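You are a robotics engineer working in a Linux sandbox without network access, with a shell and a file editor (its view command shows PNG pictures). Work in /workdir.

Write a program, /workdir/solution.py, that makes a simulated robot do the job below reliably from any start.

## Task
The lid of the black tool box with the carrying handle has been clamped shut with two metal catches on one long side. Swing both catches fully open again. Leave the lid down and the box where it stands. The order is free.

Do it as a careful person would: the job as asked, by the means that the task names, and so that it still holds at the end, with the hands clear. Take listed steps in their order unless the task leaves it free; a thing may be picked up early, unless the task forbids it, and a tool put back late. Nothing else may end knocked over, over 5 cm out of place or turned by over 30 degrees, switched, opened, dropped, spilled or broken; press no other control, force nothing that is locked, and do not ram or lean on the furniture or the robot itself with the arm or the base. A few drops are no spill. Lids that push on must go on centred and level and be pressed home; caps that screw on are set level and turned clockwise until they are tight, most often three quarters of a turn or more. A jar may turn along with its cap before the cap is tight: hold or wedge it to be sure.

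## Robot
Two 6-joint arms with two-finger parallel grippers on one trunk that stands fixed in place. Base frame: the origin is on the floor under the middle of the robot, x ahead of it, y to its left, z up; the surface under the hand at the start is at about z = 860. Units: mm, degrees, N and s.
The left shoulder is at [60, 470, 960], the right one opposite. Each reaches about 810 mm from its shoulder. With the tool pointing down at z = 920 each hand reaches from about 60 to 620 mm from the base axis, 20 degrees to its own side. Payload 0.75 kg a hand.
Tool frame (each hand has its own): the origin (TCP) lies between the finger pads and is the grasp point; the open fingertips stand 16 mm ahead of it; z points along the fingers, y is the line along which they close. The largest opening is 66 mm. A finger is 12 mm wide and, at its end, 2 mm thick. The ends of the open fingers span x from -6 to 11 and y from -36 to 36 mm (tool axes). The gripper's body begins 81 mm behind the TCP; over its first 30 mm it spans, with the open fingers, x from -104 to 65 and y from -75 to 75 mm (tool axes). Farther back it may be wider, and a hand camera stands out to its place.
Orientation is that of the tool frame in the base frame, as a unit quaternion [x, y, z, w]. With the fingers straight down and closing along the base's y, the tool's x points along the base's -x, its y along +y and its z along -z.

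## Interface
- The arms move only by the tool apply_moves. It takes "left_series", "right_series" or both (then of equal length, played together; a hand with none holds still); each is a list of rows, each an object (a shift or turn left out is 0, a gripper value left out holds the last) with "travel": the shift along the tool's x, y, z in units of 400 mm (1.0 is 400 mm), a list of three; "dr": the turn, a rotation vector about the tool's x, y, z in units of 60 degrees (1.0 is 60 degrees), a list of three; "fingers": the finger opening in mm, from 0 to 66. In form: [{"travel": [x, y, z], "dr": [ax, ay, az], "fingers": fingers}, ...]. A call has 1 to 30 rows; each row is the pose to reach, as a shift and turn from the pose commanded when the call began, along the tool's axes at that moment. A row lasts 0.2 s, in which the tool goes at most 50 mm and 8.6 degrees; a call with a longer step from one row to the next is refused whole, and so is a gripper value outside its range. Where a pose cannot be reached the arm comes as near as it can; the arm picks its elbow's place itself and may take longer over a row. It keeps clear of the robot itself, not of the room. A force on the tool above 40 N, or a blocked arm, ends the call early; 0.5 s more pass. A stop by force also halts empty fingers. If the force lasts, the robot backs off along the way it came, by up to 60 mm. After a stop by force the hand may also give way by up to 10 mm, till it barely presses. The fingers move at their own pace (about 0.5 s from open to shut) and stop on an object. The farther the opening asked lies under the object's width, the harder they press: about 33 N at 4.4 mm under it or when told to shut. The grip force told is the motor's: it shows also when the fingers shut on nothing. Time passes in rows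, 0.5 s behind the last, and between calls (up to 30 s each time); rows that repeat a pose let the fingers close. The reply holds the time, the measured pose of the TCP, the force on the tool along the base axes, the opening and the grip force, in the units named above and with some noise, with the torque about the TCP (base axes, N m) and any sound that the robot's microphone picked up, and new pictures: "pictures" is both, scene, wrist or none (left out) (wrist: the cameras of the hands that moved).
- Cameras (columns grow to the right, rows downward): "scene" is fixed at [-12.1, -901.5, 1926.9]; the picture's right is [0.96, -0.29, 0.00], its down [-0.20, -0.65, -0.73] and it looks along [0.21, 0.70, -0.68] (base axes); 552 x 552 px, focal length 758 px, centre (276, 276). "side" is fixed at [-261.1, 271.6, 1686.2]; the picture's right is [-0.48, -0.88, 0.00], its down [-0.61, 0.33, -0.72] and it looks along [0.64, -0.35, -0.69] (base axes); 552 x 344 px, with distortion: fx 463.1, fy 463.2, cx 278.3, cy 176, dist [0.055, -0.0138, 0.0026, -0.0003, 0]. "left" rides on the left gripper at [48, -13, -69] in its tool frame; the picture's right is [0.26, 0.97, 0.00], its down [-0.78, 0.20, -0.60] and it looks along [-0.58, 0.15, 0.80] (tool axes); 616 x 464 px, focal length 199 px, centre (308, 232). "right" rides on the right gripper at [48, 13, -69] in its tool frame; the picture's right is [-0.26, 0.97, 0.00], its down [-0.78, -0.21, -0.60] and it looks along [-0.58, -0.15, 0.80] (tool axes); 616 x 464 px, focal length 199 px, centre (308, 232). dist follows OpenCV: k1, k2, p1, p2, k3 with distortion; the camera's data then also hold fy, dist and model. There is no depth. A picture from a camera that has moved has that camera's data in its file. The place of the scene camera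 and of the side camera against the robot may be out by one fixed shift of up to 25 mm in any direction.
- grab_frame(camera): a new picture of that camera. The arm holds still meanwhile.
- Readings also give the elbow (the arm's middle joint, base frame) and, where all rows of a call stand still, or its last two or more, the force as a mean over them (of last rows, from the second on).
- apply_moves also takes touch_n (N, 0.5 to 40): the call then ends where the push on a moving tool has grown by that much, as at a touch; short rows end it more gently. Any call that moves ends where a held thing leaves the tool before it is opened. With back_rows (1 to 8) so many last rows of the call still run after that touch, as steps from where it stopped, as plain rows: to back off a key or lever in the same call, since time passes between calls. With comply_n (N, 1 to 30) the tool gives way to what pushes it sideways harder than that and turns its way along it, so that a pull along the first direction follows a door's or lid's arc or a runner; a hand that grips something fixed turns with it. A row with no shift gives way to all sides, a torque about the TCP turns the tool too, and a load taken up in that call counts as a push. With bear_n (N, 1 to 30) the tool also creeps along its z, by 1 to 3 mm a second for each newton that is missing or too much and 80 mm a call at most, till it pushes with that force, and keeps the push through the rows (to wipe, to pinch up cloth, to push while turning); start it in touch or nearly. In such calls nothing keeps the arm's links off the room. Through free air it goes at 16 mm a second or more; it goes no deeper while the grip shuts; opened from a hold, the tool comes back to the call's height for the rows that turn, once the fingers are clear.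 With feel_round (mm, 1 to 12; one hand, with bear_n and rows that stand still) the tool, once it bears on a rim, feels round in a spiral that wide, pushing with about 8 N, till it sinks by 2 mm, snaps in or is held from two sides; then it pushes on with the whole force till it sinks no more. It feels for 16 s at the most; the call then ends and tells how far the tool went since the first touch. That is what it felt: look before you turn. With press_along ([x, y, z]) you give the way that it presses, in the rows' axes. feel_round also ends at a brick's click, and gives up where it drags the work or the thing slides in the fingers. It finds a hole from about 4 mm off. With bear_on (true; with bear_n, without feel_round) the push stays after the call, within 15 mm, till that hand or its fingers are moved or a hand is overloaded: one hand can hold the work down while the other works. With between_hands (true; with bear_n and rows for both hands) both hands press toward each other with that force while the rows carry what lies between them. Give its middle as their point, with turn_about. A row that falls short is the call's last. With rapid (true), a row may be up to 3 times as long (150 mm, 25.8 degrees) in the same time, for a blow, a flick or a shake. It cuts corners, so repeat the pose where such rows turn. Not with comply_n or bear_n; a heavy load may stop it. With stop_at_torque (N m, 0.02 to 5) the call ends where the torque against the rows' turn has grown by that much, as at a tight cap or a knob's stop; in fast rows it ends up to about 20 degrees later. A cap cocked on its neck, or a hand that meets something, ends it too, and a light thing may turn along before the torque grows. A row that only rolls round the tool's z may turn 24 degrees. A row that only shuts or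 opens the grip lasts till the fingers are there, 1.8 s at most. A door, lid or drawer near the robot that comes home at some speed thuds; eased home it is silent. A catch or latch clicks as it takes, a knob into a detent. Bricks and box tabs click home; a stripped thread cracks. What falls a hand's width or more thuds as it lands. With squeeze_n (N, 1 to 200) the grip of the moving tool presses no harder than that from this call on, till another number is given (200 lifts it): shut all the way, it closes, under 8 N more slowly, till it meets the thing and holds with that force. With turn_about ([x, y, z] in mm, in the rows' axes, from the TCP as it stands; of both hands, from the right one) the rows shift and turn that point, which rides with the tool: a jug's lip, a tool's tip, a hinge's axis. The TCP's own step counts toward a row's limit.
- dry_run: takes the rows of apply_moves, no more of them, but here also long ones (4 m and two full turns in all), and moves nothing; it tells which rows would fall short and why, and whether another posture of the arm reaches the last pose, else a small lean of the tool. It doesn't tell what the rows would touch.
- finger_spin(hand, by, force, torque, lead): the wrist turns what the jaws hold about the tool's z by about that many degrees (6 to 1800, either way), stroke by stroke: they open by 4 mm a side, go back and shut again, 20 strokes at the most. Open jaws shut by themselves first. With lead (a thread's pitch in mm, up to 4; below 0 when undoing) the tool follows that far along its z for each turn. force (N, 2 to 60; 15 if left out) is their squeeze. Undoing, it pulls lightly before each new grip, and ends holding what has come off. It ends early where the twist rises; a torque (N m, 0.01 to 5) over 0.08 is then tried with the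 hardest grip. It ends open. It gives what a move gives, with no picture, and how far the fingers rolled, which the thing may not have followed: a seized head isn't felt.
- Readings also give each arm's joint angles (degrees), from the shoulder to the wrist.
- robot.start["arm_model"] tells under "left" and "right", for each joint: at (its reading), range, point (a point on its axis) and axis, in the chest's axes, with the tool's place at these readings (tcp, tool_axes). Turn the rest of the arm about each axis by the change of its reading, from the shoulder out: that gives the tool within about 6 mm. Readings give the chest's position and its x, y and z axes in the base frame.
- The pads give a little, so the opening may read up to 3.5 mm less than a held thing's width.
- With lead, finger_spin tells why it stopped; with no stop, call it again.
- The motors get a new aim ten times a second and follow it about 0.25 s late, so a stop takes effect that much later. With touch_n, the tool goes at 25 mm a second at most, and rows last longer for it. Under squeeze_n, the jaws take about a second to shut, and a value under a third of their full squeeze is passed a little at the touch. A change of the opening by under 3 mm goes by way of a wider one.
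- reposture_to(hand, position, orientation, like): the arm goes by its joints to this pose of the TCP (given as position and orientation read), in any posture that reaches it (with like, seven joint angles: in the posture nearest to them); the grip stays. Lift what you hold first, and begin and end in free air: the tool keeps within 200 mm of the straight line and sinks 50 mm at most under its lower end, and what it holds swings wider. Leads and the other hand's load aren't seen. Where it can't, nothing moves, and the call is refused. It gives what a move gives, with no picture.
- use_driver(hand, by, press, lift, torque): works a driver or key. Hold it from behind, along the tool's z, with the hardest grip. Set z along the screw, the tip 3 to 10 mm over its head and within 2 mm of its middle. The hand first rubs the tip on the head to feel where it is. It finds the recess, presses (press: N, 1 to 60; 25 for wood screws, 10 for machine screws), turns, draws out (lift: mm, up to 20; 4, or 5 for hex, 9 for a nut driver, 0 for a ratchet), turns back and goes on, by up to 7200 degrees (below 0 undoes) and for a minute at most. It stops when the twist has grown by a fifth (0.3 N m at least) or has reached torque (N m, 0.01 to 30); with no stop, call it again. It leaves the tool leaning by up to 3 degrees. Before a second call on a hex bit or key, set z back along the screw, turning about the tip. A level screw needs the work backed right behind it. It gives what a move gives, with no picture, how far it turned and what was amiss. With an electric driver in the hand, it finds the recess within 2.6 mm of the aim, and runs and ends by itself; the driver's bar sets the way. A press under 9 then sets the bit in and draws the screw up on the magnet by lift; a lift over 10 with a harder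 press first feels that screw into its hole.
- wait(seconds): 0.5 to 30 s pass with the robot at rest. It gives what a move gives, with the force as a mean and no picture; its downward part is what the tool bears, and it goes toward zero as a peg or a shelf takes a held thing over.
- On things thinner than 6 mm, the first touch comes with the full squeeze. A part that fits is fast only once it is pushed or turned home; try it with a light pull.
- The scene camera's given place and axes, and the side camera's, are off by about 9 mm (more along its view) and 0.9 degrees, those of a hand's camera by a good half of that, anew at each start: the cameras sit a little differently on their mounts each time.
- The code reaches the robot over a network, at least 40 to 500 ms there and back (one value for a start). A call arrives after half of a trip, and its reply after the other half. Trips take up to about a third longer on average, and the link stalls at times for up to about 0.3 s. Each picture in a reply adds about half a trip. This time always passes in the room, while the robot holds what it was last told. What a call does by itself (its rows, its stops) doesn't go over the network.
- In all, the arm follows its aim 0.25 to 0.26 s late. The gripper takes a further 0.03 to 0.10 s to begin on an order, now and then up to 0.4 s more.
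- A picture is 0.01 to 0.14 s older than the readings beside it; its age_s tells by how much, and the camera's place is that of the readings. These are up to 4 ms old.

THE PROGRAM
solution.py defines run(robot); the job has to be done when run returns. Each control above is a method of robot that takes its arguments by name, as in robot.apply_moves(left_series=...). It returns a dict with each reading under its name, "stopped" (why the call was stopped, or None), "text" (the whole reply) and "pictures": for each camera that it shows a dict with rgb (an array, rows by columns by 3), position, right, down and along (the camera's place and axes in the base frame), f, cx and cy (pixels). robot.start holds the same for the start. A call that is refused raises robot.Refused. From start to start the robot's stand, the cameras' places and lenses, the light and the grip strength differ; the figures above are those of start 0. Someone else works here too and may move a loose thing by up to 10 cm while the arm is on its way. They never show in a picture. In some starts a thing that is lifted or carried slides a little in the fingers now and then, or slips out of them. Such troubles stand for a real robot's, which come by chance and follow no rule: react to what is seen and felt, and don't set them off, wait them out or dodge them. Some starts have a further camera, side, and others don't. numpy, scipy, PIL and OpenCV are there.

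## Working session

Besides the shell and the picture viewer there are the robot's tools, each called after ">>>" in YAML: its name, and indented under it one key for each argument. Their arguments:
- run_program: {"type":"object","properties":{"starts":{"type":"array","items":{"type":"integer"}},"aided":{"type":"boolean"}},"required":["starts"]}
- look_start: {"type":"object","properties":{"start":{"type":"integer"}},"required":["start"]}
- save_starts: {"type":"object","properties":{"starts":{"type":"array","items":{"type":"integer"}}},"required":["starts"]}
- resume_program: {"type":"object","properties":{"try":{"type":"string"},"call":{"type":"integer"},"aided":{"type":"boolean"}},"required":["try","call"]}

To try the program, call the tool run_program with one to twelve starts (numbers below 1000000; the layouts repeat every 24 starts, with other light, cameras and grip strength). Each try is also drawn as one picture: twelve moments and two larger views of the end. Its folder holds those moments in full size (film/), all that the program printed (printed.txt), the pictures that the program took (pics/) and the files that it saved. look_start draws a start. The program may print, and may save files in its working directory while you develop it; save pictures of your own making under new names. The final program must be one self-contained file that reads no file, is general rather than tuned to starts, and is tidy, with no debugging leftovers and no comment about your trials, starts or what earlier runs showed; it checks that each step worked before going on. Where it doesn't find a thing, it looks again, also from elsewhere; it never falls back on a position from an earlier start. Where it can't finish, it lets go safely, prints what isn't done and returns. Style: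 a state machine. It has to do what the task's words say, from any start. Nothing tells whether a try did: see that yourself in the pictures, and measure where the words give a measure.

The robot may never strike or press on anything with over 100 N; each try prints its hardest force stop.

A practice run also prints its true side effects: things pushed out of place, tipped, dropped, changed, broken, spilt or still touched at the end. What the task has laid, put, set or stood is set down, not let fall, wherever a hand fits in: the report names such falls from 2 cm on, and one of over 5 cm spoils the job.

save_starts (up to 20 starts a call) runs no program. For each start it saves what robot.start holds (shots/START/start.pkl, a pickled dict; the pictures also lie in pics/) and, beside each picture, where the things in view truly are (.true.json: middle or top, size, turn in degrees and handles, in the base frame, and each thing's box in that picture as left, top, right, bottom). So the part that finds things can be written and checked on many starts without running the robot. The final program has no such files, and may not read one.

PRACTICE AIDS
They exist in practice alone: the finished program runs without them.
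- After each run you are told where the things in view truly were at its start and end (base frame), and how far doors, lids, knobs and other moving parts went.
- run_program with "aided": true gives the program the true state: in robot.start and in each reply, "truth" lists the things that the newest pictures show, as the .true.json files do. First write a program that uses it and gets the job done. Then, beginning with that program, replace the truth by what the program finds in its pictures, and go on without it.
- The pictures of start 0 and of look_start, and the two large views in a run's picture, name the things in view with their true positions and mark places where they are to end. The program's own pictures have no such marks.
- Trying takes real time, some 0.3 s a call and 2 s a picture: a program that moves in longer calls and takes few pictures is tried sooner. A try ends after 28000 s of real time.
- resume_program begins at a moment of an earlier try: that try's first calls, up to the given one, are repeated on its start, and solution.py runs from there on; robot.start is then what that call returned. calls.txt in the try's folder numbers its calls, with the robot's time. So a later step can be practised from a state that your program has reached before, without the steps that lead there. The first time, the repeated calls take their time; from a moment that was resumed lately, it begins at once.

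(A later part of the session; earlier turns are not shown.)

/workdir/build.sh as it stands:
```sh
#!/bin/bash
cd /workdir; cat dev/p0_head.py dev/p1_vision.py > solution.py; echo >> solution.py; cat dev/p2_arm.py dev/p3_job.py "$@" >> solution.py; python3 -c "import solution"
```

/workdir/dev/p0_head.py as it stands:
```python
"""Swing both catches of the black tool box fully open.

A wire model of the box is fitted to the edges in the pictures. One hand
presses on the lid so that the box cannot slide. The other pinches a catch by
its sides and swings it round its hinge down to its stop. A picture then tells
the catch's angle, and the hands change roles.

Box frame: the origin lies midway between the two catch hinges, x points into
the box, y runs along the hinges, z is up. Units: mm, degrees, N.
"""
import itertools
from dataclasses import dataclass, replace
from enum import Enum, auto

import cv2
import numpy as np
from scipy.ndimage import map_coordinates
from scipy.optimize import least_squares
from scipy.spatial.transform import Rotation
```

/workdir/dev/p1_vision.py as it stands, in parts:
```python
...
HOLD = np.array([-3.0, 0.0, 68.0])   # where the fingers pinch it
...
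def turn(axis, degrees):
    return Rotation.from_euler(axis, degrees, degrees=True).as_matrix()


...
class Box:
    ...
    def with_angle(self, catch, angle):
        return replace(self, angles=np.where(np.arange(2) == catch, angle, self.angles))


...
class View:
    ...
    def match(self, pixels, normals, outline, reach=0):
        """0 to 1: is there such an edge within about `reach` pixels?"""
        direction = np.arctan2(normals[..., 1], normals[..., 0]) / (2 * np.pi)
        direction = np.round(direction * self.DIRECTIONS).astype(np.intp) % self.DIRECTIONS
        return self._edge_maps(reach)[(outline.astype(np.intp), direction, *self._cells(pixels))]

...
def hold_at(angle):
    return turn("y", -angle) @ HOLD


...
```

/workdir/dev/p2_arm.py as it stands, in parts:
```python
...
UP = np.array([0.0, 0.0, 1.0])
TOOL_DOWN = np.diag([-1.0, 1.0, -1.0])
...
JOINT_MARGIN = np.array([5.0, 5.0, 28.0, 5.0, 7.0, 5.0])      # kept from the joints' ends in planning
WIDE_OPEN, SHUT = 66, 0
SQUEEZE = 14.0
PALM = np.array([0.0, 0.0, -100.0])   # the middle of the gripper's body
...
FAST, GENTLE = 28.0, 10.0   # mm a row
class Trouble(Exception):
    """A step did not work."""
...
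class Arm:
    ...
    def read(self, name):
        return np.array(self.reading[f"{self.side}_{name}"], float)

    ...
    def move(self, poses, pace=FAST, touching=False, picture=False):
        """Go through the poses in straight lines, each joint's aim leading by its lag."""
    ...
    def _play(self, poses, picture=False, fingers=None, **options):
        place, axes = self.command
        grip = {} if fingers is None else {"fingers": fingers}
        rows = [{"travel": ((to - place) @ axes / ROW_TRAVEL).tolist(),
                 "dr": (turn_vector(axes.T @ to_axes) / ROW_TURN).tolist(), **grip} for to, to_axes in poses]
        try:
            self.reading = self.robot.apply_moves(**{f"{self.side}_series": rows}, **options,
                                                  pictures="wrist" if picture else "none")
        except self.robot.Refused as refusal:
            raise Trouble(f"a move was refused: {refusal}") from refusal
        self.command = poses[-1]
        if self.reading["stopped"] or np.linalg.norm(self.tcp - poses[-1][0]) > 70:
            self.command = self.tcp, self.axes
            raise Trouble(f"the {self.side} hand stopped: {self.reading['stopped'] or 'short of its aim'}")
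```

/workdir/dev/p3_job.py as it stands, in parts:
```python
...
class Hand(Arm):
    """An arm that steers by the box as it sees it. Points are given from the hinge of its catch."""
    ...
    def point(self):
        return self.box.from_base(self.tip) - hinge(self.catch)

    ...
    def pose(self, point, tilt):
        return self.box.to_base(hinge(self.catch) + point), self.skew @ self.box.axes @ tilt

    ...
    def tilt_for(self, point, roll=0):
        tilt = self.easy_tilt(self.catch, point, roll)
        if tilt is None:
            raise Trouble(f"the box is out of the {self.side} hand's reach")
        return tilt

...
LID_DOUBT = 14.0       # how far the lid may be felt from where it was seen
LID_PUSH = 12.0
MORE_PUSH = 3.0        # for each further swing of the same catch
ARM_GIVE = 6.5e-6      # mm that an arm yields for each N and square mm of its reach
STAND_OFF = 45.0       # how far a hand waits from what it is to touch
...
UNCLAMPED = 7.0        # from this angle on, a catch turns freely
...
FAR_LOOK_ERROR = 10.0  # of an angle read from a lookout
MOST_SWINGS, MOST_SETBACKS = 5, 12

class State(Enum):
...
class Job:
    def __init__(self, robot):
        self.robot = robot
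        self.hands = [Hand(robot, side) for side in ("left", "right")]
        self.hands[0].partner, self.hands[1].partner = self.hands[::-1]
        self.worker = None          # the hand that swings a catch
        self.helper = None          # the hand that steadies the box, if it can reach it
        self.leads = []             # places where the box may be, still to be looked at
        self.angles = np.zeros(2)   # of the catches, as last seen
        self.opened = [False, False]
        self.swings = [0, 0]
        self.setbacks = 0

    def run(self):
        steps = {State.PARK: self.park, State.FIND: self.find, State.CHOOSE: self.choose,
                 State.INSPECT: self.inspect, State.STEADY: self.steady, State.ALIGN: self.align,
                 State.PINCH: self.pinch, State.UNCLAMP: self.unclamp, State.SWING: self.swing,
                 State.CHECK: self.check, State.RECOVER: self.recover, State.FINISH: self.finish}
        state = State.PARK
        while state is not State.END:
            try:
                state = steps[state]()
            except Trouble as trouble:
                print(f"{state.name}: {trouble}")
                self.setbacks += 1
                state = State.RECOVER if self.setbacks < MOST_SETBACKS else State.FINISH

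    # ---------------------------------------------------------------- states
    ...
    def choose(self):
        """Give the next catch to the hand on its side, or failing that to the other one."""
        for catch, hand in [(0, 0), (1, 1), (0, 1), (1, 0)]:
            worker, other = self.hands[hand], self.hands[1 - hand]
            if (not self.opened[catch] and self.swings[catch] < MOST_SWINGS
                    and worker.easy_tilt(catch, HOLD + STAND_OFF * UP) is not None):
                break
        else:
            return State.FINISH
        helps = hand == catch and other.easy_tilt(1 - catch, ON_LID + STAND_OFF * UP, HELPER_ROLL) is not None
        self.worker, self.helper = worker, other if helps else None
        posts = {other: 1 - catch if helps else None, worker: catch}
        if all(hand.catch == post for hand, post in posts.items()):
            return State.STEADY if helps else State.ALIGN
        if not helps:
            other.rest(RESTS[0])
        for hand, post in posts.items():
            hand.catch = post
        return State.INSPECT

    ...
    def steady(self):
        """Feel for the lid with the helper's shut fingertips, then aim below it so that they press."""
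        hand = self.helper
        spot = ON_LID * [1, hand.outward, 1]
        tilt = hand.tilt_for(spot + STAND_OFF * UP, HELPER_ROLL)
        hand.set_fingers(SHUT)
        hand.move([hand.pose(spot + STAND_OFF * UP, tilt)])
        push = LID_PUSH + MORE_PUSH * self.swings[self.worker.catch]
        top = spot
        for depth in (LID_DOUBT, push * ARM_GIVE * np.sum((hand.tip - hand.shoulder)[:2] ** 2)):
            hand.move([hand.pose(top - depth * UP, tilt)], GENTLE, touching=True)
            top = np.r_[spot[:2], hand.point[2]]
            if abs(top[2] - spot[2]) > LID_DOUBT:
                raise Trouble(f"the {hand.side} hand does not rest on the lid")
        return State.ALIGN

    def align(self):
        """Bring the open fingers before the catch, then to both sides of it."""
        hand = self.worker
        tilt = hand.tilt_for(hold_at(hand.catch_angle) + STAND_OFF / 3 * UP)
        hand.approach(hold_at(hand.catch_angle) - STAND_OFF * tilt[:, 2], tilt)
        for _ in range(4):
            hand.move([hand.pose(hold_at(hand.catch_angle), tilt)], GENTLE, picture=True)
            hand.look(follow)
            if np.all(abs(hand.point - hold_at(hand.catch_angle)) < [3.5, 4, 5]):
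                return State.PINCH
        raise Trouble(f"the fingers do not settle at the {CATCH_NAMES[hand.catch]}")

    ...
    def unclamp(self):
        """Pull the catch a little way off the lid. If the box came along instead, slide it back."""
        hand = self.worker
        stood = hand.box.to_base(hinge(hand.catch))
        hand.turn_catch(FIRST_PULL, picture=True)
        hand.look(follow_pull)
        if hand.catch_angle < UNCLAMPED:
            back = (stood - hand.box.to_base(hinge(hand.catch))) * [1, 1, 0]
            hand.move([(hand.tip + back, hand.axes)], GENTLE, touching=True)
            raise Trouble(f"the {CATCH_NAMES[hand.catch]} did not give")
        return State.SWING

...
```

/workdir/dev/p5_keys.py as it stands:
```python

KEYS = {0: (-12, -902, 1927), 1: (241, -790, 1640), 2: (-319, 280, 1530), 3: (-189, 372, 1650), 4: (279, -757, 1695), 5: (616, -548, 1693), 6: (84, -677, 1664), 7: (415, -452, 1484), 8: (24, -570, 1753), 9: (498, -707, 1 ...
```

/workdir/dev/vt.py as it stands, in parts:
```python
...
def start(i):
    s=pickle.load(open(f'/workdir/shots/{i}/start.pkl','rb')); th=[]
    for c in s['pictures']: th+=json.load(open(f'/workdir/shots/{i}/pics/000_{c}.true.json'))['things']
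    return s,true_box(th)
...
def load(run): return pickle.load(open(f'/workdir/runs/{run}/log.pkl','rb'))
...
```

```bash
cd /workdir && grep -v '^      tip' runs/017_start8/out.txt | sed -n 1,75p
```

```text
 1 park     l err (1.5 0.2 -2.1) F (12 -3 9) grip 66.1 elb 92  true None
  mount (-3.3 -4.3 8.6 2.1 -0.2 0.5)
 2 park     r err (1.0 0.3 -2.5) F (11 -1 12) grip 66.1 elb 93  true None
  mount (-0.4 -4.3 -4.4 -1.2 0.4 -0.1)
  table (401 88 966) 349
  table (421 110 969) 112
 5 choose   r err (0.3 0.4 1.3) F (0 0 -9) grip 66.1 elb 92  true None
 6 inspect  l err (-2.6 -2.2 2.3) F (-3 8 -4) grip 66.1 elb 92  true (403.0 100.0 -0.0 -0.0 -0.0)
 7 align    l err (0.7 2.2 -0.2) F (-11 11 -6) grip 66.1 elb 89  true (403.0 100.0 -0.0 -0.0 -0.0)
 8 align    l err (0.1 0.5 -2.0) F (0 -3 8) grip 66.1 elb 93  true (403.0 100.0 -0.0 -0.0 -0.0)
 9 pinch    l fingers (27.4 12.1) true (403.5 100.0 -0.3 0.0 -0.0)
10 unclamp  l err (0.4 0.9 1.0) F (13 -13 6) grip 27.5 elb 97  true (402.0 101.0 -0.0 15.5 -0.0)
11 swing    l err (-0.3 1.5 3.0) F (-3 0 13) grip 26.3 elb 115  true (405.0 99.0 -0.0 110.0 -0.0)
12 check    l fingers (66.1 0.0) true (405.0 99.0 -0.0 110.0 -0.0)
13 check    l err (-0.1 -0.1 -0.3) F (1 -0 -10) grip 66.1 elb 113  true (405.0 99.0 -0.0 110.0 -0.0)
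14 check    l err (-1.1 -1.4 -0.9) F (-5 10 -9) grip 66.1 elb 91  true (405.0 99.0 -0.0 110.0 -0.0)
15 inspect  l err (-2.5 0.4 -0.1) F (8 -12 10) grip 66.1 elb 96  true (405.0 99.0 -0.0 110.0 -0.0)
16 choose   r err (-1.5 -1.0 1.3) F (2 -1 6) grip 66.1 elb 93  true (405.0 99.0 -0.0 110.0 -0.0)
17 inspect  l err (2.0 -1.0 -2.4) F (-6 20 -14) grip 66.1 elb 60  true (405.0 99.0 -0.0 110.0 -0.0)
18 align    l err (1.9 0.9 0.8) F (-6 8 -1) grip 66.1 elb 56  true (405.0 99.0 -0.0 110.0 -0.0)
19 align    l err (0.0 0.4 -3.0) F (0 -4 7) grip 66.1 elb 60  true (405.0 99.0 -0.0 110.0 -0.0)
20 pinch    l fingers (28.4 12.7) true (404.5 100.0 -0.3 110.0 -0.0)
21 unclamp  l err (6.3 3.9 3.7) F (16 -22 6) grip 28.3 elb 64  true (398.0 103.0 -2.7 110.0 0.9)
22 unclamp  l err (-3.2 -1.6 0.3) F (-14 22 -5) grip 28.3 elb 59  true (401.5 97.0 -1.0 110.0 -0.0)
UNCLAMP: the right catch did not give
23 recover  l fingers (66.1 0.1) true (401.5 97.0 -1.0 110.0 -0.0)
24 recover  l err (-1.9 -1.4 -0.1) F (-14 27 -16) grip 66.1 elb 36  true (401.5 97.0 -1.0 110.0 -0.0)
25 recover  l err (-4.2 -0.6 2.8) F (1 -0 -8) grip 66.1 elb 93  true None
  table (398 85 966) 341
  table (414 108 984) 145
28 choose   r err (-1.4 -0.0 1.2) F (-6 -1 -9) grip 66.1 elb 92  true None
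29 inspect  l err (-6.4 0.5 2.1) F (-7 18 -15) grip 66.1 elb 56  true (401.5 97.0 -1.0 110.0 -0.0)
30 align    l err (0.1 0.1 -2.3) F (-11 19 -8) grip 66.1 elb 58  true (401.5 97.0 -1.0 110.0 -0.0)
31 align    l err (0.0 1.3 -3.5) F (-2 3 4) grip 66.1 elb 61  true (401.5 97.0 -1.0 110.0 -0.0)
32 pinch    l fingers (28.4 12.3) true (402.0 98.0 -1.4 110.0 -0.0)
33 unclamp  l err (6.5 3.3 3.4) F (15 -22 6) grip 28.4 elb 66  true (394.0 100.5 -4.1 110.0 0.8)
34 unclamp  l err (-3.1 -2.0 0.1) F (-14 22 -8) grip 28.4 elb 62  true (398.5 95.0 -2.4 110.0 -0.0)
UNCLAMP: the right catch did not give
35 recover  l fingers (66.1 0.0) true (398.5 94.5 -2.4 110.0 -0.0)
36 recover  l err (0.1 0.1 2.2) F (-12 24 -15) grip 66.1 elb 43  true (398.5 94.5 -2.4 110.0 -0.0)
37 recover  l err (-1.9 0.9 6.1) F (-6 -1 -9) grip 66.1 elb 92  true None
  table (395 82 966) 343
  table (415 99 961) 180
40 choose   r err (0.1 0.3 -0.6) F (4 1 9) grip 66.1 elb 93  true None
41 inspect  l err (-5.5 -3.3 2.7) F (-5 18 -12) grip 66.1 elb 66  true (398.5 94.5 -2.4 110.0 -0.0)
42 align    l err (0.9 -0.3 -1.2) F (-12 22 -12) grip 66.1 elb 54  true (398.5 94.5 -2.4 110.0 -0.0)
43 align    l err (-0.2 2.3 -3.0) F (-1 -4 8) grip 66.1 elb 59  true (398.5 94.5 -2.4 110.0 -0.0)
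44 pinch    l fingers (28.3 12.3) true (398.5 96.0 -2.4 110.0 0.0)
45 unclamp  l err (6.5 3.6 3.7) F (15 -22 7) grip 28.3 elb 63  true (391.5 100.0 -5.1 110.0 0.9)
46 unclamp  l err (-2.2 -0.5 0.1) F (-15 23 -7) grip 28.1 elb 59  true (396.0 94.0 -3.4 110.0 -0.0)
UNCLAMP: the right catch did not give
47 recover  l fingers (66.1 0.2) true (396.0 94.0 -3.4 110.0 -0.0)
48 recover  l err (-0.1 -0.2 1.3) F (-13 26 -16) grip 66.1 elb 36  true (396.0 94.0 -3.4 110.0 -0.0)
49 recover  l err (-2.2 0.8 4.9) F (-9 -2 -12) grip 66.1 elb 92  true None
  table (393 81 966) 347
  table (411 97 959) 201
52 choose   r err (-0.1 0.2 0.1) F (-7 -0 -11) grip 66.1 elb 92  true None
53 inspect  l err (-7.3 -2.1 2.3) F (-6 20 -15) grip 66.1 elb 56  true (396.0 94.0 -3.4 110.0 -0.0)
54 align    l err (2.5 -0.8 -0.8) F (-11 20 -9) grip 66.1 elb 54  true (396.0 94.0 -3.4 110.0 -0.0)
55 align    l err (-1.5 1.0 -5.0) F (3 -6 7) grip 66.1 elb 60  true (396.0 94.0 -3.4 110.0 -0.0)
56 pinch    l fingers (28.1 11.7) true (396.0 94.5 -3.4 110.0 0.2)
57 unclamp  l err (6.7 4.4 4.0) F (16 -24 6) grip 28.1 elb 65  true (389.5 99.5 -5.8 110.0 0.8)
58 unclamp  l err (-2.6 -0.3 -0.0) F (-13 20 -4) grip 27.9 elb 61  true (393.0 93.0 -4.1 110.0 -0.0)
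UNCLAMP: the right catch did not give
59 recover  l fingers (65.9 0.1) true (393.0 93.0 -4.1 110.0 -0.0)
60 recover  l err (-0.3 0.6 3.6) F (-13 26 -16) grip 65.9 elb 39  true (393.0 93.0 -4.1 110.0 -0.0)
61 recover  l err (-3.6 2.2 5.2) F (-7 -1 -7) grip 65.9 elb 92  true None
  table (390 81 966) 336
  table (411 98 962) 156
64 choose   r err (0.2 -1.1 3.0) F (2 -1 2) grip 66.1 elb 92  true None
65 inspect  l err (-7.9 -2.8 3.4) F (-7 18 -16) grip 65.9 elb 58  true (393.0 93.0 -4.1 110.0 -0.0)
66 align    l err (2.5 1.7 -3.1) F (-10 20 -9) grip 65.9 elb 57  true (393.0 93.0 -4.1 110.0 -0.0)
67 align    l err (-1.5 -0.3 -1.0) F (-0 -2 7) grip 65.9 elb 60  true (393.0 93.0 -4.1 110.0 -0.0)
68 pinch    l fingers (28.3 13.1) true (393.0 93.0 -4.1 110.0 -0.0)
69 unclamp  l err (7.4 3.8 3.9) F (14 -22 7) grip 28.3 elb 65  true (387.0 96.5 -6.8 110.0 0.9)
```

```bash
cd /workdir && ls runs; grep -h -i -E 'reach|short|near' runs/*/printed.txt runs/*/out.txt | cut -c1-300 | sort | uniq -c | sort -rn | head -20; python3 - <<'E'
import pickle,glob,collections,re
c=collections.Counter()
for f in glob.glob('runs/*/log.pkl'):
    try: L=pickle.load(open(f,'rb'))
    except Exception as e: continue
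    for e in L:
        r=e['r'] if isinstance(e,dict) and 'r' in e else None
        if not r: continue
        for l in r.get('text','').split('\n'):
            if not l.startswith(('t:','left_','right_','chest','left joints','right joints')):
                c[(re.sub(r'[0-9.]+','N',l)[:250], bool(r.get('stopped')))]+=1
for k,v in c.most_common(30): print(v,k)
E
```

```text
003_start1
004_start6
005_start6
006_start1
006_start2
006_start6
007_start1
007_start2
007_start6
008_start4
008_start5
008_start6
009_start24
009_start31
009_start32
009_start33
009_start34
009_start35
009_start36
009_start37
009_start40
009_start43
010_start10
010_start3
010_start7
010_start8
010_start9
011_start8
012_start6
012_start8
012_start9
013_start8
014_start8
015_start8
016_start6
016_start8
016_start9
017_start10
017_start11
017_start3
017_start7
017_start8
      2 STEADY: the right hand stopped: short of its aim
      2 RECOVER: the left hand stopped: short of its aim
      2 DRAW: the left hand stopped: short of its aim
      1 left hand out of reach, approached as far as the arm can: row 4 (row 4: joint 5 at its end (1 is at the shoulder); short by 4.0 mm and 0.0 degrees)
      1 every row is in reach
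158 ('taken', False)
157 ('stops so far: N, the hardest at N N', False)
15 ('stops so far: N, the hardest at N N', True)
11 ('stopped in row N (left hand): the force on the tool passed its limit at N N (the readings are from after the stop); the commanded pose is now the measured one', True)
5 ('stopped in row N (left hand): the held thing left the tool; the commanded pose is now the measured one', True)
4 ('stopped in row N (right hand): the force on the tool passed its limit at N N (the readings are from after the stop); the commanded pose is now the measured one', True)
1 ('heard: click', False)
1 ('left hand out of reach, approached as far as the arm can: row N (row N: joint N at its end (N is at the shoulder); short by N mm and N degrees)', False)
```

```bash
cd /workdir && python3 - <<'E'
import re
p='dev/p2_arm.py'; s=open(p).read()
old=s[s.index("        try:\n            self.reading = self.robot.apply_moves"):]
new='''        try:
            reply = self.robot.apply_moves(**{f"{self.side}_series": rows}, **options,
                                           pictures="wrist" if picture else "none")
        except self.robot.Refused as refusal:
            raise Trouble(f"a move was refused: {refusal}") from refusal
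        self.reading = self.partner.reading = reply
        self.command = poses[-1]
        if reply["stopped"]:
            for arm in (self, self.partner):   # a stop leaves both arms aiming where they are
                arm.command = arm.tcp, arm.axes
            raise Trouble(reply["stopped"])
        if "out of reach" in reply["text"] and np.linalg.norm(self.tcp - self.command[0]) > MOST_LAG:
            self.command = self.tcp, self.axes
            raise Trouble(f"the {self.side} hand fell short of its aim")
'''
s=s.replace(old,new)
s=s.replace("WIDE_OPEN, SHUT = 66, 0\n","MOST_LAG = 30.0   # of a free tool behind its command\nWIDE_OPEN, SHUT = 66, 0\n")
open(p,'w').write(s)

p='dev/p3_job.py'; s=open(p).read()
s=s.replace('''LID_PUSH = 12.0
MORE_PUSH = 3.0        # for each further swing of the same catch
''','''LID_PUSH = 10.0
PUSH_FACTOR = 1.3      # the push grows by this if the box slid, and shrinks by it if the helper was stopped
''')
s=s.replace("MOST_SWINGS, MOST_SETBACKS = 5, 12","MOST_SWINGS, MOST_SETBACKS, MOST_STEPS = 4, 12, 200")
s=s.replace('''        self.setbacks = 0

''','''        self.setbacks = 0
        self.push = LID_PUSH

''')
s=s.replace('''        state = State.PARK
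        while state is not State.END:
            try:
                state = steps[state]()
            except Trouble as trouble:
                print(f"{state.name}: {trouble}")
                self.setbacks += 1
                state = State.RECOVER if self.setbacks < MOST_SETBACKS else State.FINISH
''','''        state, taken = State.PARK, 0
        while state is not State.END:
            taken += 1
            if taken > MOST_STEPS or self.setbacks >= MOST_SETBACKS:
                state = State.FINISH
            try:
                state = steps[state]()
            except Trouble as trouble:
                print(f"{state.name}: {trouble}")
                self.setbacks += 1
                state = State.RECOVER
''')
s=s.replace("return State.STEADY if helps else State.ALIGN","return State.STEADY if helps and worker.catch_angle < UNCLAMPED else State.ALIGN")
old=s[s.index("        push = LID_PUSH + MORE_PUSH"):s.index("        return State.ALIGN\n\n    def align")]
new='''        top = spot
        for depth in (LID_DOUBT, self.push * ARM_GIVE * np.sum((hand.tip - hand.shoulder)[:2] ** 2)):
            try:
                hand.move([hand.pose(top - depth * UP, tilt)], GENTLE, touching=True)
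            except Trouble:
                self.push /= PUSH_FACTOR
                raise
            top = np.r_[spot[:2], hand.point[2]]
            if abs(top[2] - spot[2]) > LID_DOUBT:
                raise Trouble(f"the {hand.side} hand does not rest on the lid")
'''
s=s.replace(old,new)
s=s.replace('''            hand.move([(hand.tip + back, hand.axes)], GENTLE, touching=True)
''','''            hand.move([(hand.tip + back, hand.axes)], GENTLE, touching=True)
            self.push *= PUSH_FACTOR
''')
open(p,'w').write(s)
E
cat > dev/p5_faults.py <<'E'
FAULT = [None]; COUNT = {}
def nth(name):
    COUNT[name] = COUNT.get(name, 0) + 1; return COUNT[name]
_al = Job.align
def align(self):
    if FAULT[0] == 10 and nth('align') == 1:
        print('FAULT force stop'); h = self.worker; t = turn('x', -20) @ turn('y', -25) @ TOOL_DOWN
        h.move([h.pose(np.array([60, 20, 130.]), t)]); h.move([h.pose(np.array([60, 20, 20.]), t)], 5, touching=True)
    return _al(self)
Job.align = align
_tc = Hand.turn_catch
def turn_catch(self, angle, **o):
    n = nth('turn')
    if (FAULT[0], n) == (10, 2): return _tc(self, 50, **o), setattr(self, 'box', self.box.with_angle(self.catch, 110))
    if (FAULT[0], n) == (10, 3): return _tc(self, 99, **o)
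    if (FAULT[0], n) == (11, 2): _tc(self, 112, **o); print('FAULT slip'); return self.move([(self.tip + np.array([-30, 0, -12.]), self.axes)], 5, touching=True)
    _tc(self, angle, **o)
Hand.turn_catch = turn_catch
_run2 = run
def run(robot):
    FAULT[0] = {v: k for k, v in KEYS.items()}.get(tuple(round(float(x)) for x in robot.start['pictures']['scene']['position']))
    _run2(robot)
E
./build.sh dev/p4_dev.py dev/p5_keys.py dev/p5_faults.py
```

```text
(no output)
```

>>> run_program:
  starts: [10,11]
  aided: true

```text
start 10: the program ran to its end; ended at 317 s after 83 calls; force stops 1, the hardest at 40 N; side effects: none; picture: runs/018_start10/film.png
truly, at the start (base frame, mm): left catch middle [406.0, 184.0, 1012.0], turned to -0.0 degrees (shut 0.0, open 110.0); right catch middle [406.0, 16.0, 1012.0], turned to -0.0 degrees (shut 0.0, open 110.0); black spares box lid middle [499.0, 100.0, 1026.0], turned to -0.0 degrees (shut 0.0, open 105.0); black spares box middle [500.0, 100.0, 921.0], turned -90.0 degrees
truly, at the end (base frame, mm): left catch middle [363.0, 181.0, 951.0], turned to 110.0 degrees (shut 0.0, open 110.0); right catch middle [363.0, 13.0, 951.0], turned to 110.0 degrees (shut 0.0, open 110.0); black spares box lid middle [503.0, 97.0, 1026.0], turned to -0.0 degrees (shut 0.0, open 105.0)
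truly, parts that move: left catch turns from 0 (shut) to 110 (open) degrees: -0 at the start, -0 to 110 on the way, 110 at the end; right catch turns from 0 (shut) to 110 (open) degrees: -0 at the start, -0 to 110 on the way, 110 at the end; black spares box lid turns from 0 (shut) to 105 (open) degrees: -0 at the start, -0 to -0 on the way, -0 at the end; upright clamp handle slides from 0 (shut) to -43 (open) mm: 0 at the start, 0 to 0 on the way, 0 at the end; upright clamp screw turns from 0 (shut) to 3700 (open) degrees: 7.3 at the start, 7.3 to 7.3 on the way, 7.3 at the end; upper belt switch turns from -50 (shut) to 50 (open) degrees: 0 at the start, 0 to 0 on the way, 0 at the end; upright clamp pad slides from -58 (shut) to 42 (open) mm: 0.1 at the start, 0.1 to 0.1 on the way, 0.1 at the end
FAULT force stop
ALIGN: stopped in row 17 (left hand): the force on the tool passed its limit at 40 N (the readings are from after the stop); the commanded pose is now the measured one
SWING: stopped in row 15 (right hand): the held thing left the tool; the commanded pose is now the measured one

start 11: the program ran to its end; ended at 163 s after 41 calls; force stops 0; side effects: none; picture: runs/018_start11/film.png
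truly, at the start (base frame, mm): left catch middle [406.0, 134.0, 1012.0], turned to -0.0 degrees (shut 0.0, open 110.0); right catch middle [406.0, -34.0, 1012.0], turned to -0.0 degrees (shut 0.0, open 110.0); black spares box lid middle [499.0, 50.0, 1026.0], turned to -0.0 degrees (shut 0.0, open 105.0); black spares box middle [500.0, 50.0, 921.0], turned -90.0 degrees
truly, at the end (base frame, mm): left catch middle [345.0, 131.0, 951.0], turned to 110.0 degrees (shut 0.0, open 110.0); right catch middle [355.0, -36.0, 951.0], turned to 110.0 degrees (shut 0.0, open 110.0)
truly, parts that move: left catch turns from 0 (shut) to 110 (open) degrees: -0 at the start, -0 to 110 on the way, 110 at the end; right catch turns from 0 (shut) to 110 (open) degrees: -0 at the start, -0 to 110 on the way, 110 at the end; black spares box lid turns from 0 (shut) to 105 (open) degrees: -0 at the start, -0 to -0 on the way, -0 at the end; upright clamp handle slides from 0 (shut) to -43 (open) mm: 0 at the start, 0 to 0 on the way, 0 at the end; upper belt switch turns from -50 (shut) to 50 (open) degrees: 0 at the start, 0 to 0 on the way, 0 at the end; upright clamp screw turns from 0 (shut) to 3700 (open) degrees: 7.3 at the start, 7.3 to 7.3 on the way, 7.3 at the end
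FAULT slip
```

```bash
cd /workdir && grep -v '^      tip' runs/018_start10/out.txt | sed -n '9,28p;72,100p'; python3 -c "
import pickle,numpy as np
L=pickle.load(open('runs/018_start10/log.pkl','rb'))
for k in range(70,len(L)):
    r=L[k]['r']
    print(k,L[k]['tag'],L[k].get('side'),r['left_position'],r['left_ft_force'],r['right_position'],r['right_ft_force'], r['stopped'])
"
```

```text
 9 steady   r err (1.7 -0.2 10.7) F (10 16 18) grip 0.0 elb 68 z 80.7 true (404.0 100.0 -0.0 -0.0 -0.0)
10 steady   r err (1.7 1.0 26.7) F (7 11 21) grip 0.0 elb 70 z 80.6 true (404.0 100.0 -0.0 -0.0 0.0)
FAULT force stop
11 steady   l err (1.2 2.2 -1.7) F (-14 8 -6) grip 66.0 elb 86 z 128.3 true (403.0 100.0 -0.0 -0.0 -0.0)
   ! stopped in row 17 (left hand): the force on the tool passed its limit at 40 N (the readings are from after the stop); the commanded pose is now the measured one
12 steady   l err (2.0 0.9 79.7) F (-7 5 -7) grip 65.5 elb 95 z 99.7 true (405.0 100.0 -0.7 -0.0 -0.0)
ALIGN: stopped in row 17 (left hand): the force on the tool passed its limit at 40 N (the readings are from after the stop); the commanded pose is now the measured one
13 recover  l err (1.0 -0.0 -2.4) F (0 -1 -10) grip 66.0 elb 89  true (405.0 100.0 -0.7 -0.0 -0.0)
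14 recover  l err (-0.1 1.2 0.4) F (2 -1 -8) grip 66.0 elb 93  true (405.0 100.0 -0.7 -0.0 -0.0)
15 recover  r err (-1.1 -4.2 9.5) F (0 -2 -10) grip 0.0 elb 64  true (405.0 100.0 -0.7 -0.0 -0.0)
16 recover  r fingers (66.0 0.0) true (405.0 100.0 -0.7 -0.0 -0.0)
18 recover  r err (-0.5 -5.8 0.6) F (1 2 -8) grip 66.0 elb 93  true None
21 inspect  l err (-2.6 -1.6 1.2) F (-8 10 -10) grip 66.0 elb 89  true (405.0 100.0 -0.7 -0.0 -0.0)
22 inspect  r err (-11.5 6.9 0.2) F (-5 -22 -16) grip 66.0 elb 58  true (405.0 100.0 -0.7 -0.0 -0.0)
23 steady   r fingers (0.0 0.1) true (405.0 100.0 -0.7 -0.0 -0.0)
24 steady   r err (1.5 -0.1 -2.6) F (-15 -20 -9) grip 0.0 elb 55 z 126.4 true (405.0 100.0 -0.7 -0.0 -0.0)
25 steady   r err (-0.5 2.3 10.6) F (7 12 15) grip 0.0 elb 67 z 80.6 true (405.0 100.0 -0.7 -0.0 0.0)
26 steady   r err (-0.3 3.7 26.1) F (2 2 14) grip 0.0 elb 70 z 80.0 true (405.0 100.0 -0.7 -0.0 -0.0)
27 align    l err (1.3 0.5 -1.5) F (-10 10 -6) grip 66.0 elb 88  true (405.0 100.0 -0.7 -0.0 -0.0)
28 align    l err (-1.1 -0.3 -2.0) F (1 -4 8) grip 66.0 elb 92  true (405.0 100.0 -0.7 -0.0 -0.0)
70 check    l fingers (66.0 0.1) true (406.5 98.0 -0.3 110.0 62.6)
71 inspect  r err (0.9 -1.3 -0.2) F (-0 -1 -11) grip 66.0 elb 56  true (406.5 98.0 -0.3 110.0 62.6)
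72 inspect  l err (-2.9 -1.3 2.3) F (2 1 -10) grip 66.0 elb 92  true (406.5 98.0 -0.3 110.0 62.6)
73 align    r err (0.5 3.3 -1.9) F (-6 -24 -8) grip 66.0 elb 55  true (406.5 98.0 -0.3 110.0 62.6)
74 align    r err (-1.9 -1.9 -1.9) F (1 6 6) grip 66.0 elb 59  true (406.5 98.0 -0.3 110.0 62.6)
75 pinch    r fingers (25.7 11.5) true (406.0 96.0 0.7 110.0 63.3)
76 swing    r err (-5.0 3.0 5.0) F (-6 -5 9) grip 25.0 elb 66  true (408.0 97.0 -0.0 110.0 110.0)
77 check    r fingers (65.8 0.0) true (408.0 97.0 -0.0 110.0 110.0)
78 check    r err (1.1 -0.2 3.0) F (1 -0 -7) grip 65.8 elb 66  true (408.0 97.0 -0.0 110.0 110.0)
79 check    r err (0.4 1.1 -2.8) F (-8 -29 -16) grip 65.8 elb 26  true (408.0 97.0 -0.0 110.0 110.0)
80 inspect  r err (-1.7 -2.2 -0.7) F (6 24 15) grip 65.8 elb 58  true (408.0 97.0 -0.0 110.0 110.0)
81 inspect  l err (0.1 1.1 0.5) F (-2 0 6) grip 66.0 elb 93  true (408.0 97.0 -0.0 110.0 110.0)
82 finish   r err (-0.1 -5.5 -3.8) F (-9 3 -9) grip 65.8 elb 93  true (408.0 97.0 -0.0 110.0 110.0)
83 finish   l err (0.7 1.7 -0.0) F (-10 -2 -12) grip 66.0 elb 93  true None
The left catch is fully open.
The right catch is fully open.
70 check None [448.0, 189.0, 1109.5] [3.9, -1.7, -5.7] [290.4, 9.6, 1117.3] [-2.3, -17.5, -7.3] None
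71 inspect right [448.1, 188.9, 1110.8] [4.4, -2.6, -5.4] [310.7, -36.8, 1164.4] [-0.5, -1.3, -11.4] None
72 inspect left [306.5, 246.6, 1158.2] [1.5, 0.8, -9.8] [310.6, -37.7, 1168.3] [3.0, 8.9, 0.8] None
73 align right [306.1, 246.5, 1161.1] [3.2, -1.8, -4.8] [320.0, 19.7, 1045.7] [-6.0, -23.7, -7.9] None
74 align right [306.2, 246.8, 1161.9] [2.5, -2.6, -2.1] [339.6, 20.6, 1005.5] [1.2, 5.8, 6.4] None
75 pinch None [306.0, 246.8, 1162.8] [2.8, -2.5, -0.6] [340.5, 20.3, 1000.7] [-1.9, -3.3, 1.8] None
76 swing right [305.9, 246.9, 1163.3] [1.5, -2.4, -0.7] [342.0, 23.7, 945.9] [-6.3, -5.4, 9.3] None
77 check None [305.6, 247.1, 1163.3] [3.8, -3.0, 0.0] [348.8, 20.3, 940.3] [0.5, 3.9, 6.1] None
78 check right [305.5, 247.2, 1163.6] [3.9, -2.1, -0.2] [325.3, 18.5, 981.0] [0.6, -0.1, -7.2] None
79 check right [305.7, 247.3, 1164.2] [2.7, -2.2, 0.2] [317.5, 19.1, 1117.6] [-8.0, -28.6, -15.5] None
80 inspect right [305.6, 247.4, 1164.3] [2.9, -1.8, 0.7] [312.1, -41.7, 1163.1] [6.2, 24.2, 14.8] None
81 inspect left [307.8, 245.9, 1154.9] [-1.6, 0.2, 5.7] [312.2, -42.6, 1163.5] [5.2, 14.5, 4.7] None
82 finish right [308.3, 245.9, 1152.5] [-2.9, 1.6, 0.4] [293.9, -475.9, 1152.2] [-8.6, 2.7, -9.1] None
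83 finish left [294.7, 471.6, 1156.0] [-9.9, -1.5, -11.9] [294.3, -476.0, 1152.7] [-5.7, 2.1, -6.0] None
```

```bash
cd /workdir && awk '/^5[7-9] |^6[0-9] /{p=1} /^70 /{p=0} p' runs/018_start10/out.txt; python3 -c "
import pickle,numpy as np
L=pickle.load(open('runs/018_start10/log.pkl','rb'))
for k in range(59,70):
    r=L[k]['r']
    print(k,L[k]['tag'],L[k].get('side'),r['left_position'],r['left_ft_force'],r['right_position'],r['right_ft_force'], r['right_gripper_force'])
"
```

```text
57 steady   l fingers (0.0 6.1) true (405.5 100.0 -1.0 110.0 -0.0)
58 steady   l err (2.8 2.4 1.3) F (-14 8 -7) grip 0.0 elb 88 z 130.3 true (405.5 100.0 -1.0 110.0 -0.0)
59 steady   l err (2.0 -0.6 16.3) F (6 0 24) grip 0.0 elb 97 z 86.3 true (406.0 100.0 -0.7 110.0 -0.0)
60 steady   l err (1.9 -0.5 15.6) F (9 -3 24) grip 0.0 elb 97 z 86.3 true (406.0 100.0 -0.7 110.0 -0.0)
61 align    r err (1.7 1.9 -0.5) F (-3 -10 -1) grip 65.8 elb 58  true (406.0 100.0 -0.7 110.0 -0.0)
      tip (-31.1 -4.3 99.0) jump (1.0 -0.5 -1.9) rot (-1.6 -4.3 3.3) yaw 1.6 ang (111.8 1.7) ev 287 m 0.63 0.72
62 align    r err (-2.0 -1.9 -2.8) F (1 5 7) grip 65.8 elb 60  true (406.0 100.0 -0.7 110.0 -0.0)
      tip (-6.3 -1.3 66.2) jump (0.7 0.4 1.1) rot (-1.8 -4.4 3.7) yaw 2.3 ang (111.8 0.7) ev 248 m 0.57 0.69
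63 pinch    r fingers (29.5 12.5) true (406.0 99.0 -0.7 110.0 0.3)
64 unclamp  r err (-4.6 1.4 -0.2) F (9 28 6) grip 28.6 elb 64  true (406.0 99.0 -0.7 110.0 18.0)
      tip (-27.7 -0.2 56.4) jump (0.3 -1.4 0.4) rot (-1.8 -4.5 3.8) yaw 2.7 ang (112.3 18.4) ev 309 m 0.76 0.73
   ! stopped in row 15 (right hand): the held thing left the tool; the commanded pose is now the measured one
65 swing    r err (-13.2 -3.0 30.3) F (-3 -12 -7) grip 0.0 elb 77  true (406.5 98.0 -0.3 110.0 62.5)
SWING: stopped in row 15 (right hand): the held thing left the tool; the commanded pose is now the measured one
66 check    r fingers (66.0 0.1) true (406.5 98.0 -0.3 110.0 62.5)
67 check    r err (0.0 -4.7 0.4) F (4 12 -4) grip 66.0 elb 78  true (406.5 98.0 -0.3 110.0 62.6)
      tip (-99.3 -14.2 32.3) jump (-0.9 -2.9 1.6) rot (-0.9 -4.6 4.9) yaw 2.8 ang (109.7 62.1) ev 619 m 0.81 0.89
68 check    r err (-0.2 0.5 -2.7) F (-5 -24 -12) grip 66.0 elb 59  true (406.5 98.0 -0.3 110.0 62.6)
69 check    l err (-0.8 0.6 -1.8) F (-0 -1 -10) grip 0.0 elb 91  true (406.5 98.0 -0.3 110.0 62.6)
59 steady left [455.8, 181.3, 1056.2] [5.6, 0.0, 23.8] [307.2, -40.4, 1165.7] [3.1, 12.0, 4.2] 0.1
60 steady left [455.7, 181.4, 1056.2] [9.0, -3.1, 23.6] [307.1, -40.6, 1166.0] [4.1, 11.3, 4.2] 0.0
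61 align right [455.7, 181.4, 1056.2] [7.7, -2.6, 21.3] [368.7, 19.1, 1081.5] [-3.4, -9.7, -0.7] 0.1
62 align right [455.6, 181.5, 1056.2] [5.9, -1.9, 19.2] [392.7, 22.7, 1047.6] [1.0, 5.1, 6.8] 0.1
63 pinch None [455.4, 181.2, 1056.2] [4.4, -1.2, 18.4] [393.3, 23.7, 1042.1] [-7.0, -18.6, 0.0] 12.5
64 unclamp right [455.4, 181.1, 1056.2] [5.0, -1.5, 18.1] [371.0, 24.3, 1037.5] [8.6, 27.8, 6.2] 12.2
65 swing right [455.1, 179.9, 1056.5] [6.6, -4.3, 5.1] [332.7, 20.3, 977.4] [-3.1, -11.6, -6.7] 3.3
66 check None [455.0, 180.3, 1056.4] [-2.0, 2.3, -3.2] [332.2, 20.5, 979.5] [-1.3, -9.3, -4.9] 0.1
67 check right [454.9, 180.3, 1056.5] [-2.5, 1.4, -3.3] [301.0, 10.1, 1011.8] [4.0, 12.0, -3.7] 0.1
68 check right [454.9, 180.3, 1056.7] [-1.4, 0.8, -1.0] [290.4, 8.9, 1116.5] [-5.0, -23.8, -12.2] 0.0
69 check left [447.7, 188.2, 1108.6] [-0.5, -1.3, -10.0] [290.3, 9.2, 1116.9] [-3.4, -19.3, -8.5] 0.0
```

```bash
cd /workdir && python3 - <<'E'
p='dev/p3_job.py'; s=open(p).read()
s=s.replace("tilt = hand.tilt_for(hold_at(hand.catch_angle) + STAND_OFF / 3 * UP)","tilt = hand.tilt_for(HOLD + STAND_OFF / 3 * UP)")
open(p,'w').write(s)
E
cat > dev/stats.py <<'E'
import sys,glob,re,numpy as np
np.set_printoptions(precision=1,suppress=True,linewidth=220)
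def nums(s): return np.array([float(x) for x in s.split()])
for d in sorted(sum([glob.glob('/workdir/runs/%s*/out.txt'%a) for a in sys.argv[1:]],[])):
    L=open(d).read().split('\n'); ev=[];m=[];F=[];lid=[];al=0;pin=[];T=[];ang=[];tr=[];st='';grip=[];fin=[];jump=[];aerr=[]
    for l in L:
        g=re.match(r' ?(\d+) (\w+) +([lr]) ',l)
        if g:
            st=g.group(2); side=g.group(3)
            f=re.search(r'F \(([^)]*)\)',l)
            if f: F.append((np.linalg.norm(nums(f.group(1))),st[:3]+side))
            t=re.search(r'true \(([^)]*)\)',l); t=nums(t.group(1)) if t else None
            if t is not None: T.append(t)
            z=re.search(r' z ([\d.]+)',l)
            if z and float(z.group(1))<110: lid.append(float(z.group(1)))
            if st=='align' and f: al+=1
            if st=='swing': grip.append(float(re.search(r'grip ([\d.]+)',l).group(1)))
        g=re.search(r'tip \(([^)]*)\) jump \(([^)]*)\).*ang \(([^)]*)\) ev (\S+) m (\S+) (\S+)',l)
        if g:
            tip=nums(g.group(1)); a=nums(g.group(3))['lr'.index(side)]; ev.append(float(g.group(4))); m.append(float(g.group(6)))
            if st!='inspect': jump.append(np.linalg.norm(nums(g.group(2))))
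            if t is not None: aerr.append(abs(a-t[3+'lr'.index(side)]))
            if st=='unclamp':
                c,s=np.cos(np.radians(a)),np.sin(np.radians(a)); pin.append('(%.1f %.0f @%.0f)'%(tip[0]*c+tip[2]*s,-tip[0]*s+tip[2]*c,a))
            if st=='check': ang.append(a)
        if l[:1].isupper() and 'is fully open' not in l: tr.append(l[:60])
    T=np.array(T)
    mv='mv %.0f/%.1f end %s'%(np.nanmax(np.linalg.norm(T[:,:2]-T[0,:2],axis=1)),np.nanmax(abs(T[:,2])),T[~np.isnan(T).any(1)][-1,3:]) if len(T) else ''
    print(d.split('/')[-2],'ev %.0f m %.2f j %.0f ae %.1f F %.0f%s'%(min(ev),min(m),max(jump),np.nanmax(aerr+[0]),*max(F)),'lid',np.array(lid[1::2]),'al',al,*pin,'g',grip,'a',ang,mv,tr)
E
./build.sh dev/p4_dev.py; python3 dev/stats.py 016 018
```

```text
016_start6 ev 287 m 0.65 j 4 ae 4.3 F 30ster lid [85.9] al 4 (-3.0 66 @18) (-2.7 64 @14) g [27.5, 27.1] a [np.float64(110.3), np.float64(109.9)] mv 4/0.0 end [110. 110.] []
016_start8 ev 255 m 0.64 j 3 ae 2.3 F 30stel lid [90.8] al 4 (-2.9 65 @16) (-5.7 68 @15) g [25.9, 25.7] a [np.float64(110.2), np.float64(110.7)] mv 3/0.3 end [110. 110.] []
016_start9 ev 245 m 0.63 j 3 ae 2.6 F 29ster lid [81.9] al 6 (-4.7 66 @17) (-6.2 69 @15) g [25.3, 25.6] a [np.float64(110.2), np.float64(110.1)] mv 4/0.3 end [110. 110.] []
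018_start10 ev 248 m 0.62 j 4 ae 3.3 F 34cher lid [80.6 80.6 86.3] al 10 (-4.7 65 @15) (-8.5 62 @18) g [27.6, 27.6, 25.4, 0.0, 25.0] a [np.float64(48.1), np.float64(99.2), np.float64(110.3), np.float64(62.1), np.float64(110.0)] mv 6/1.0 end [110. 110.] ['FAULT force stop', 'ALIGN: stopped in row 17 (left hand): the force on the tool ', 'SWING: stopped in row 15 (right hand): the held thing left t']
018_start11 ev 282 m 0.65 j 19 ae 1.7 F 30stel lid [76.4 93.6] al 4 (-5.6 65 @15) (-2.8 66 @17) g [25.9, 26.0, 27.6] a [np.float64(110.1), np.float64(110.1)] mv 11/3.8 end [110. 110.] ['FAULT slip']
```

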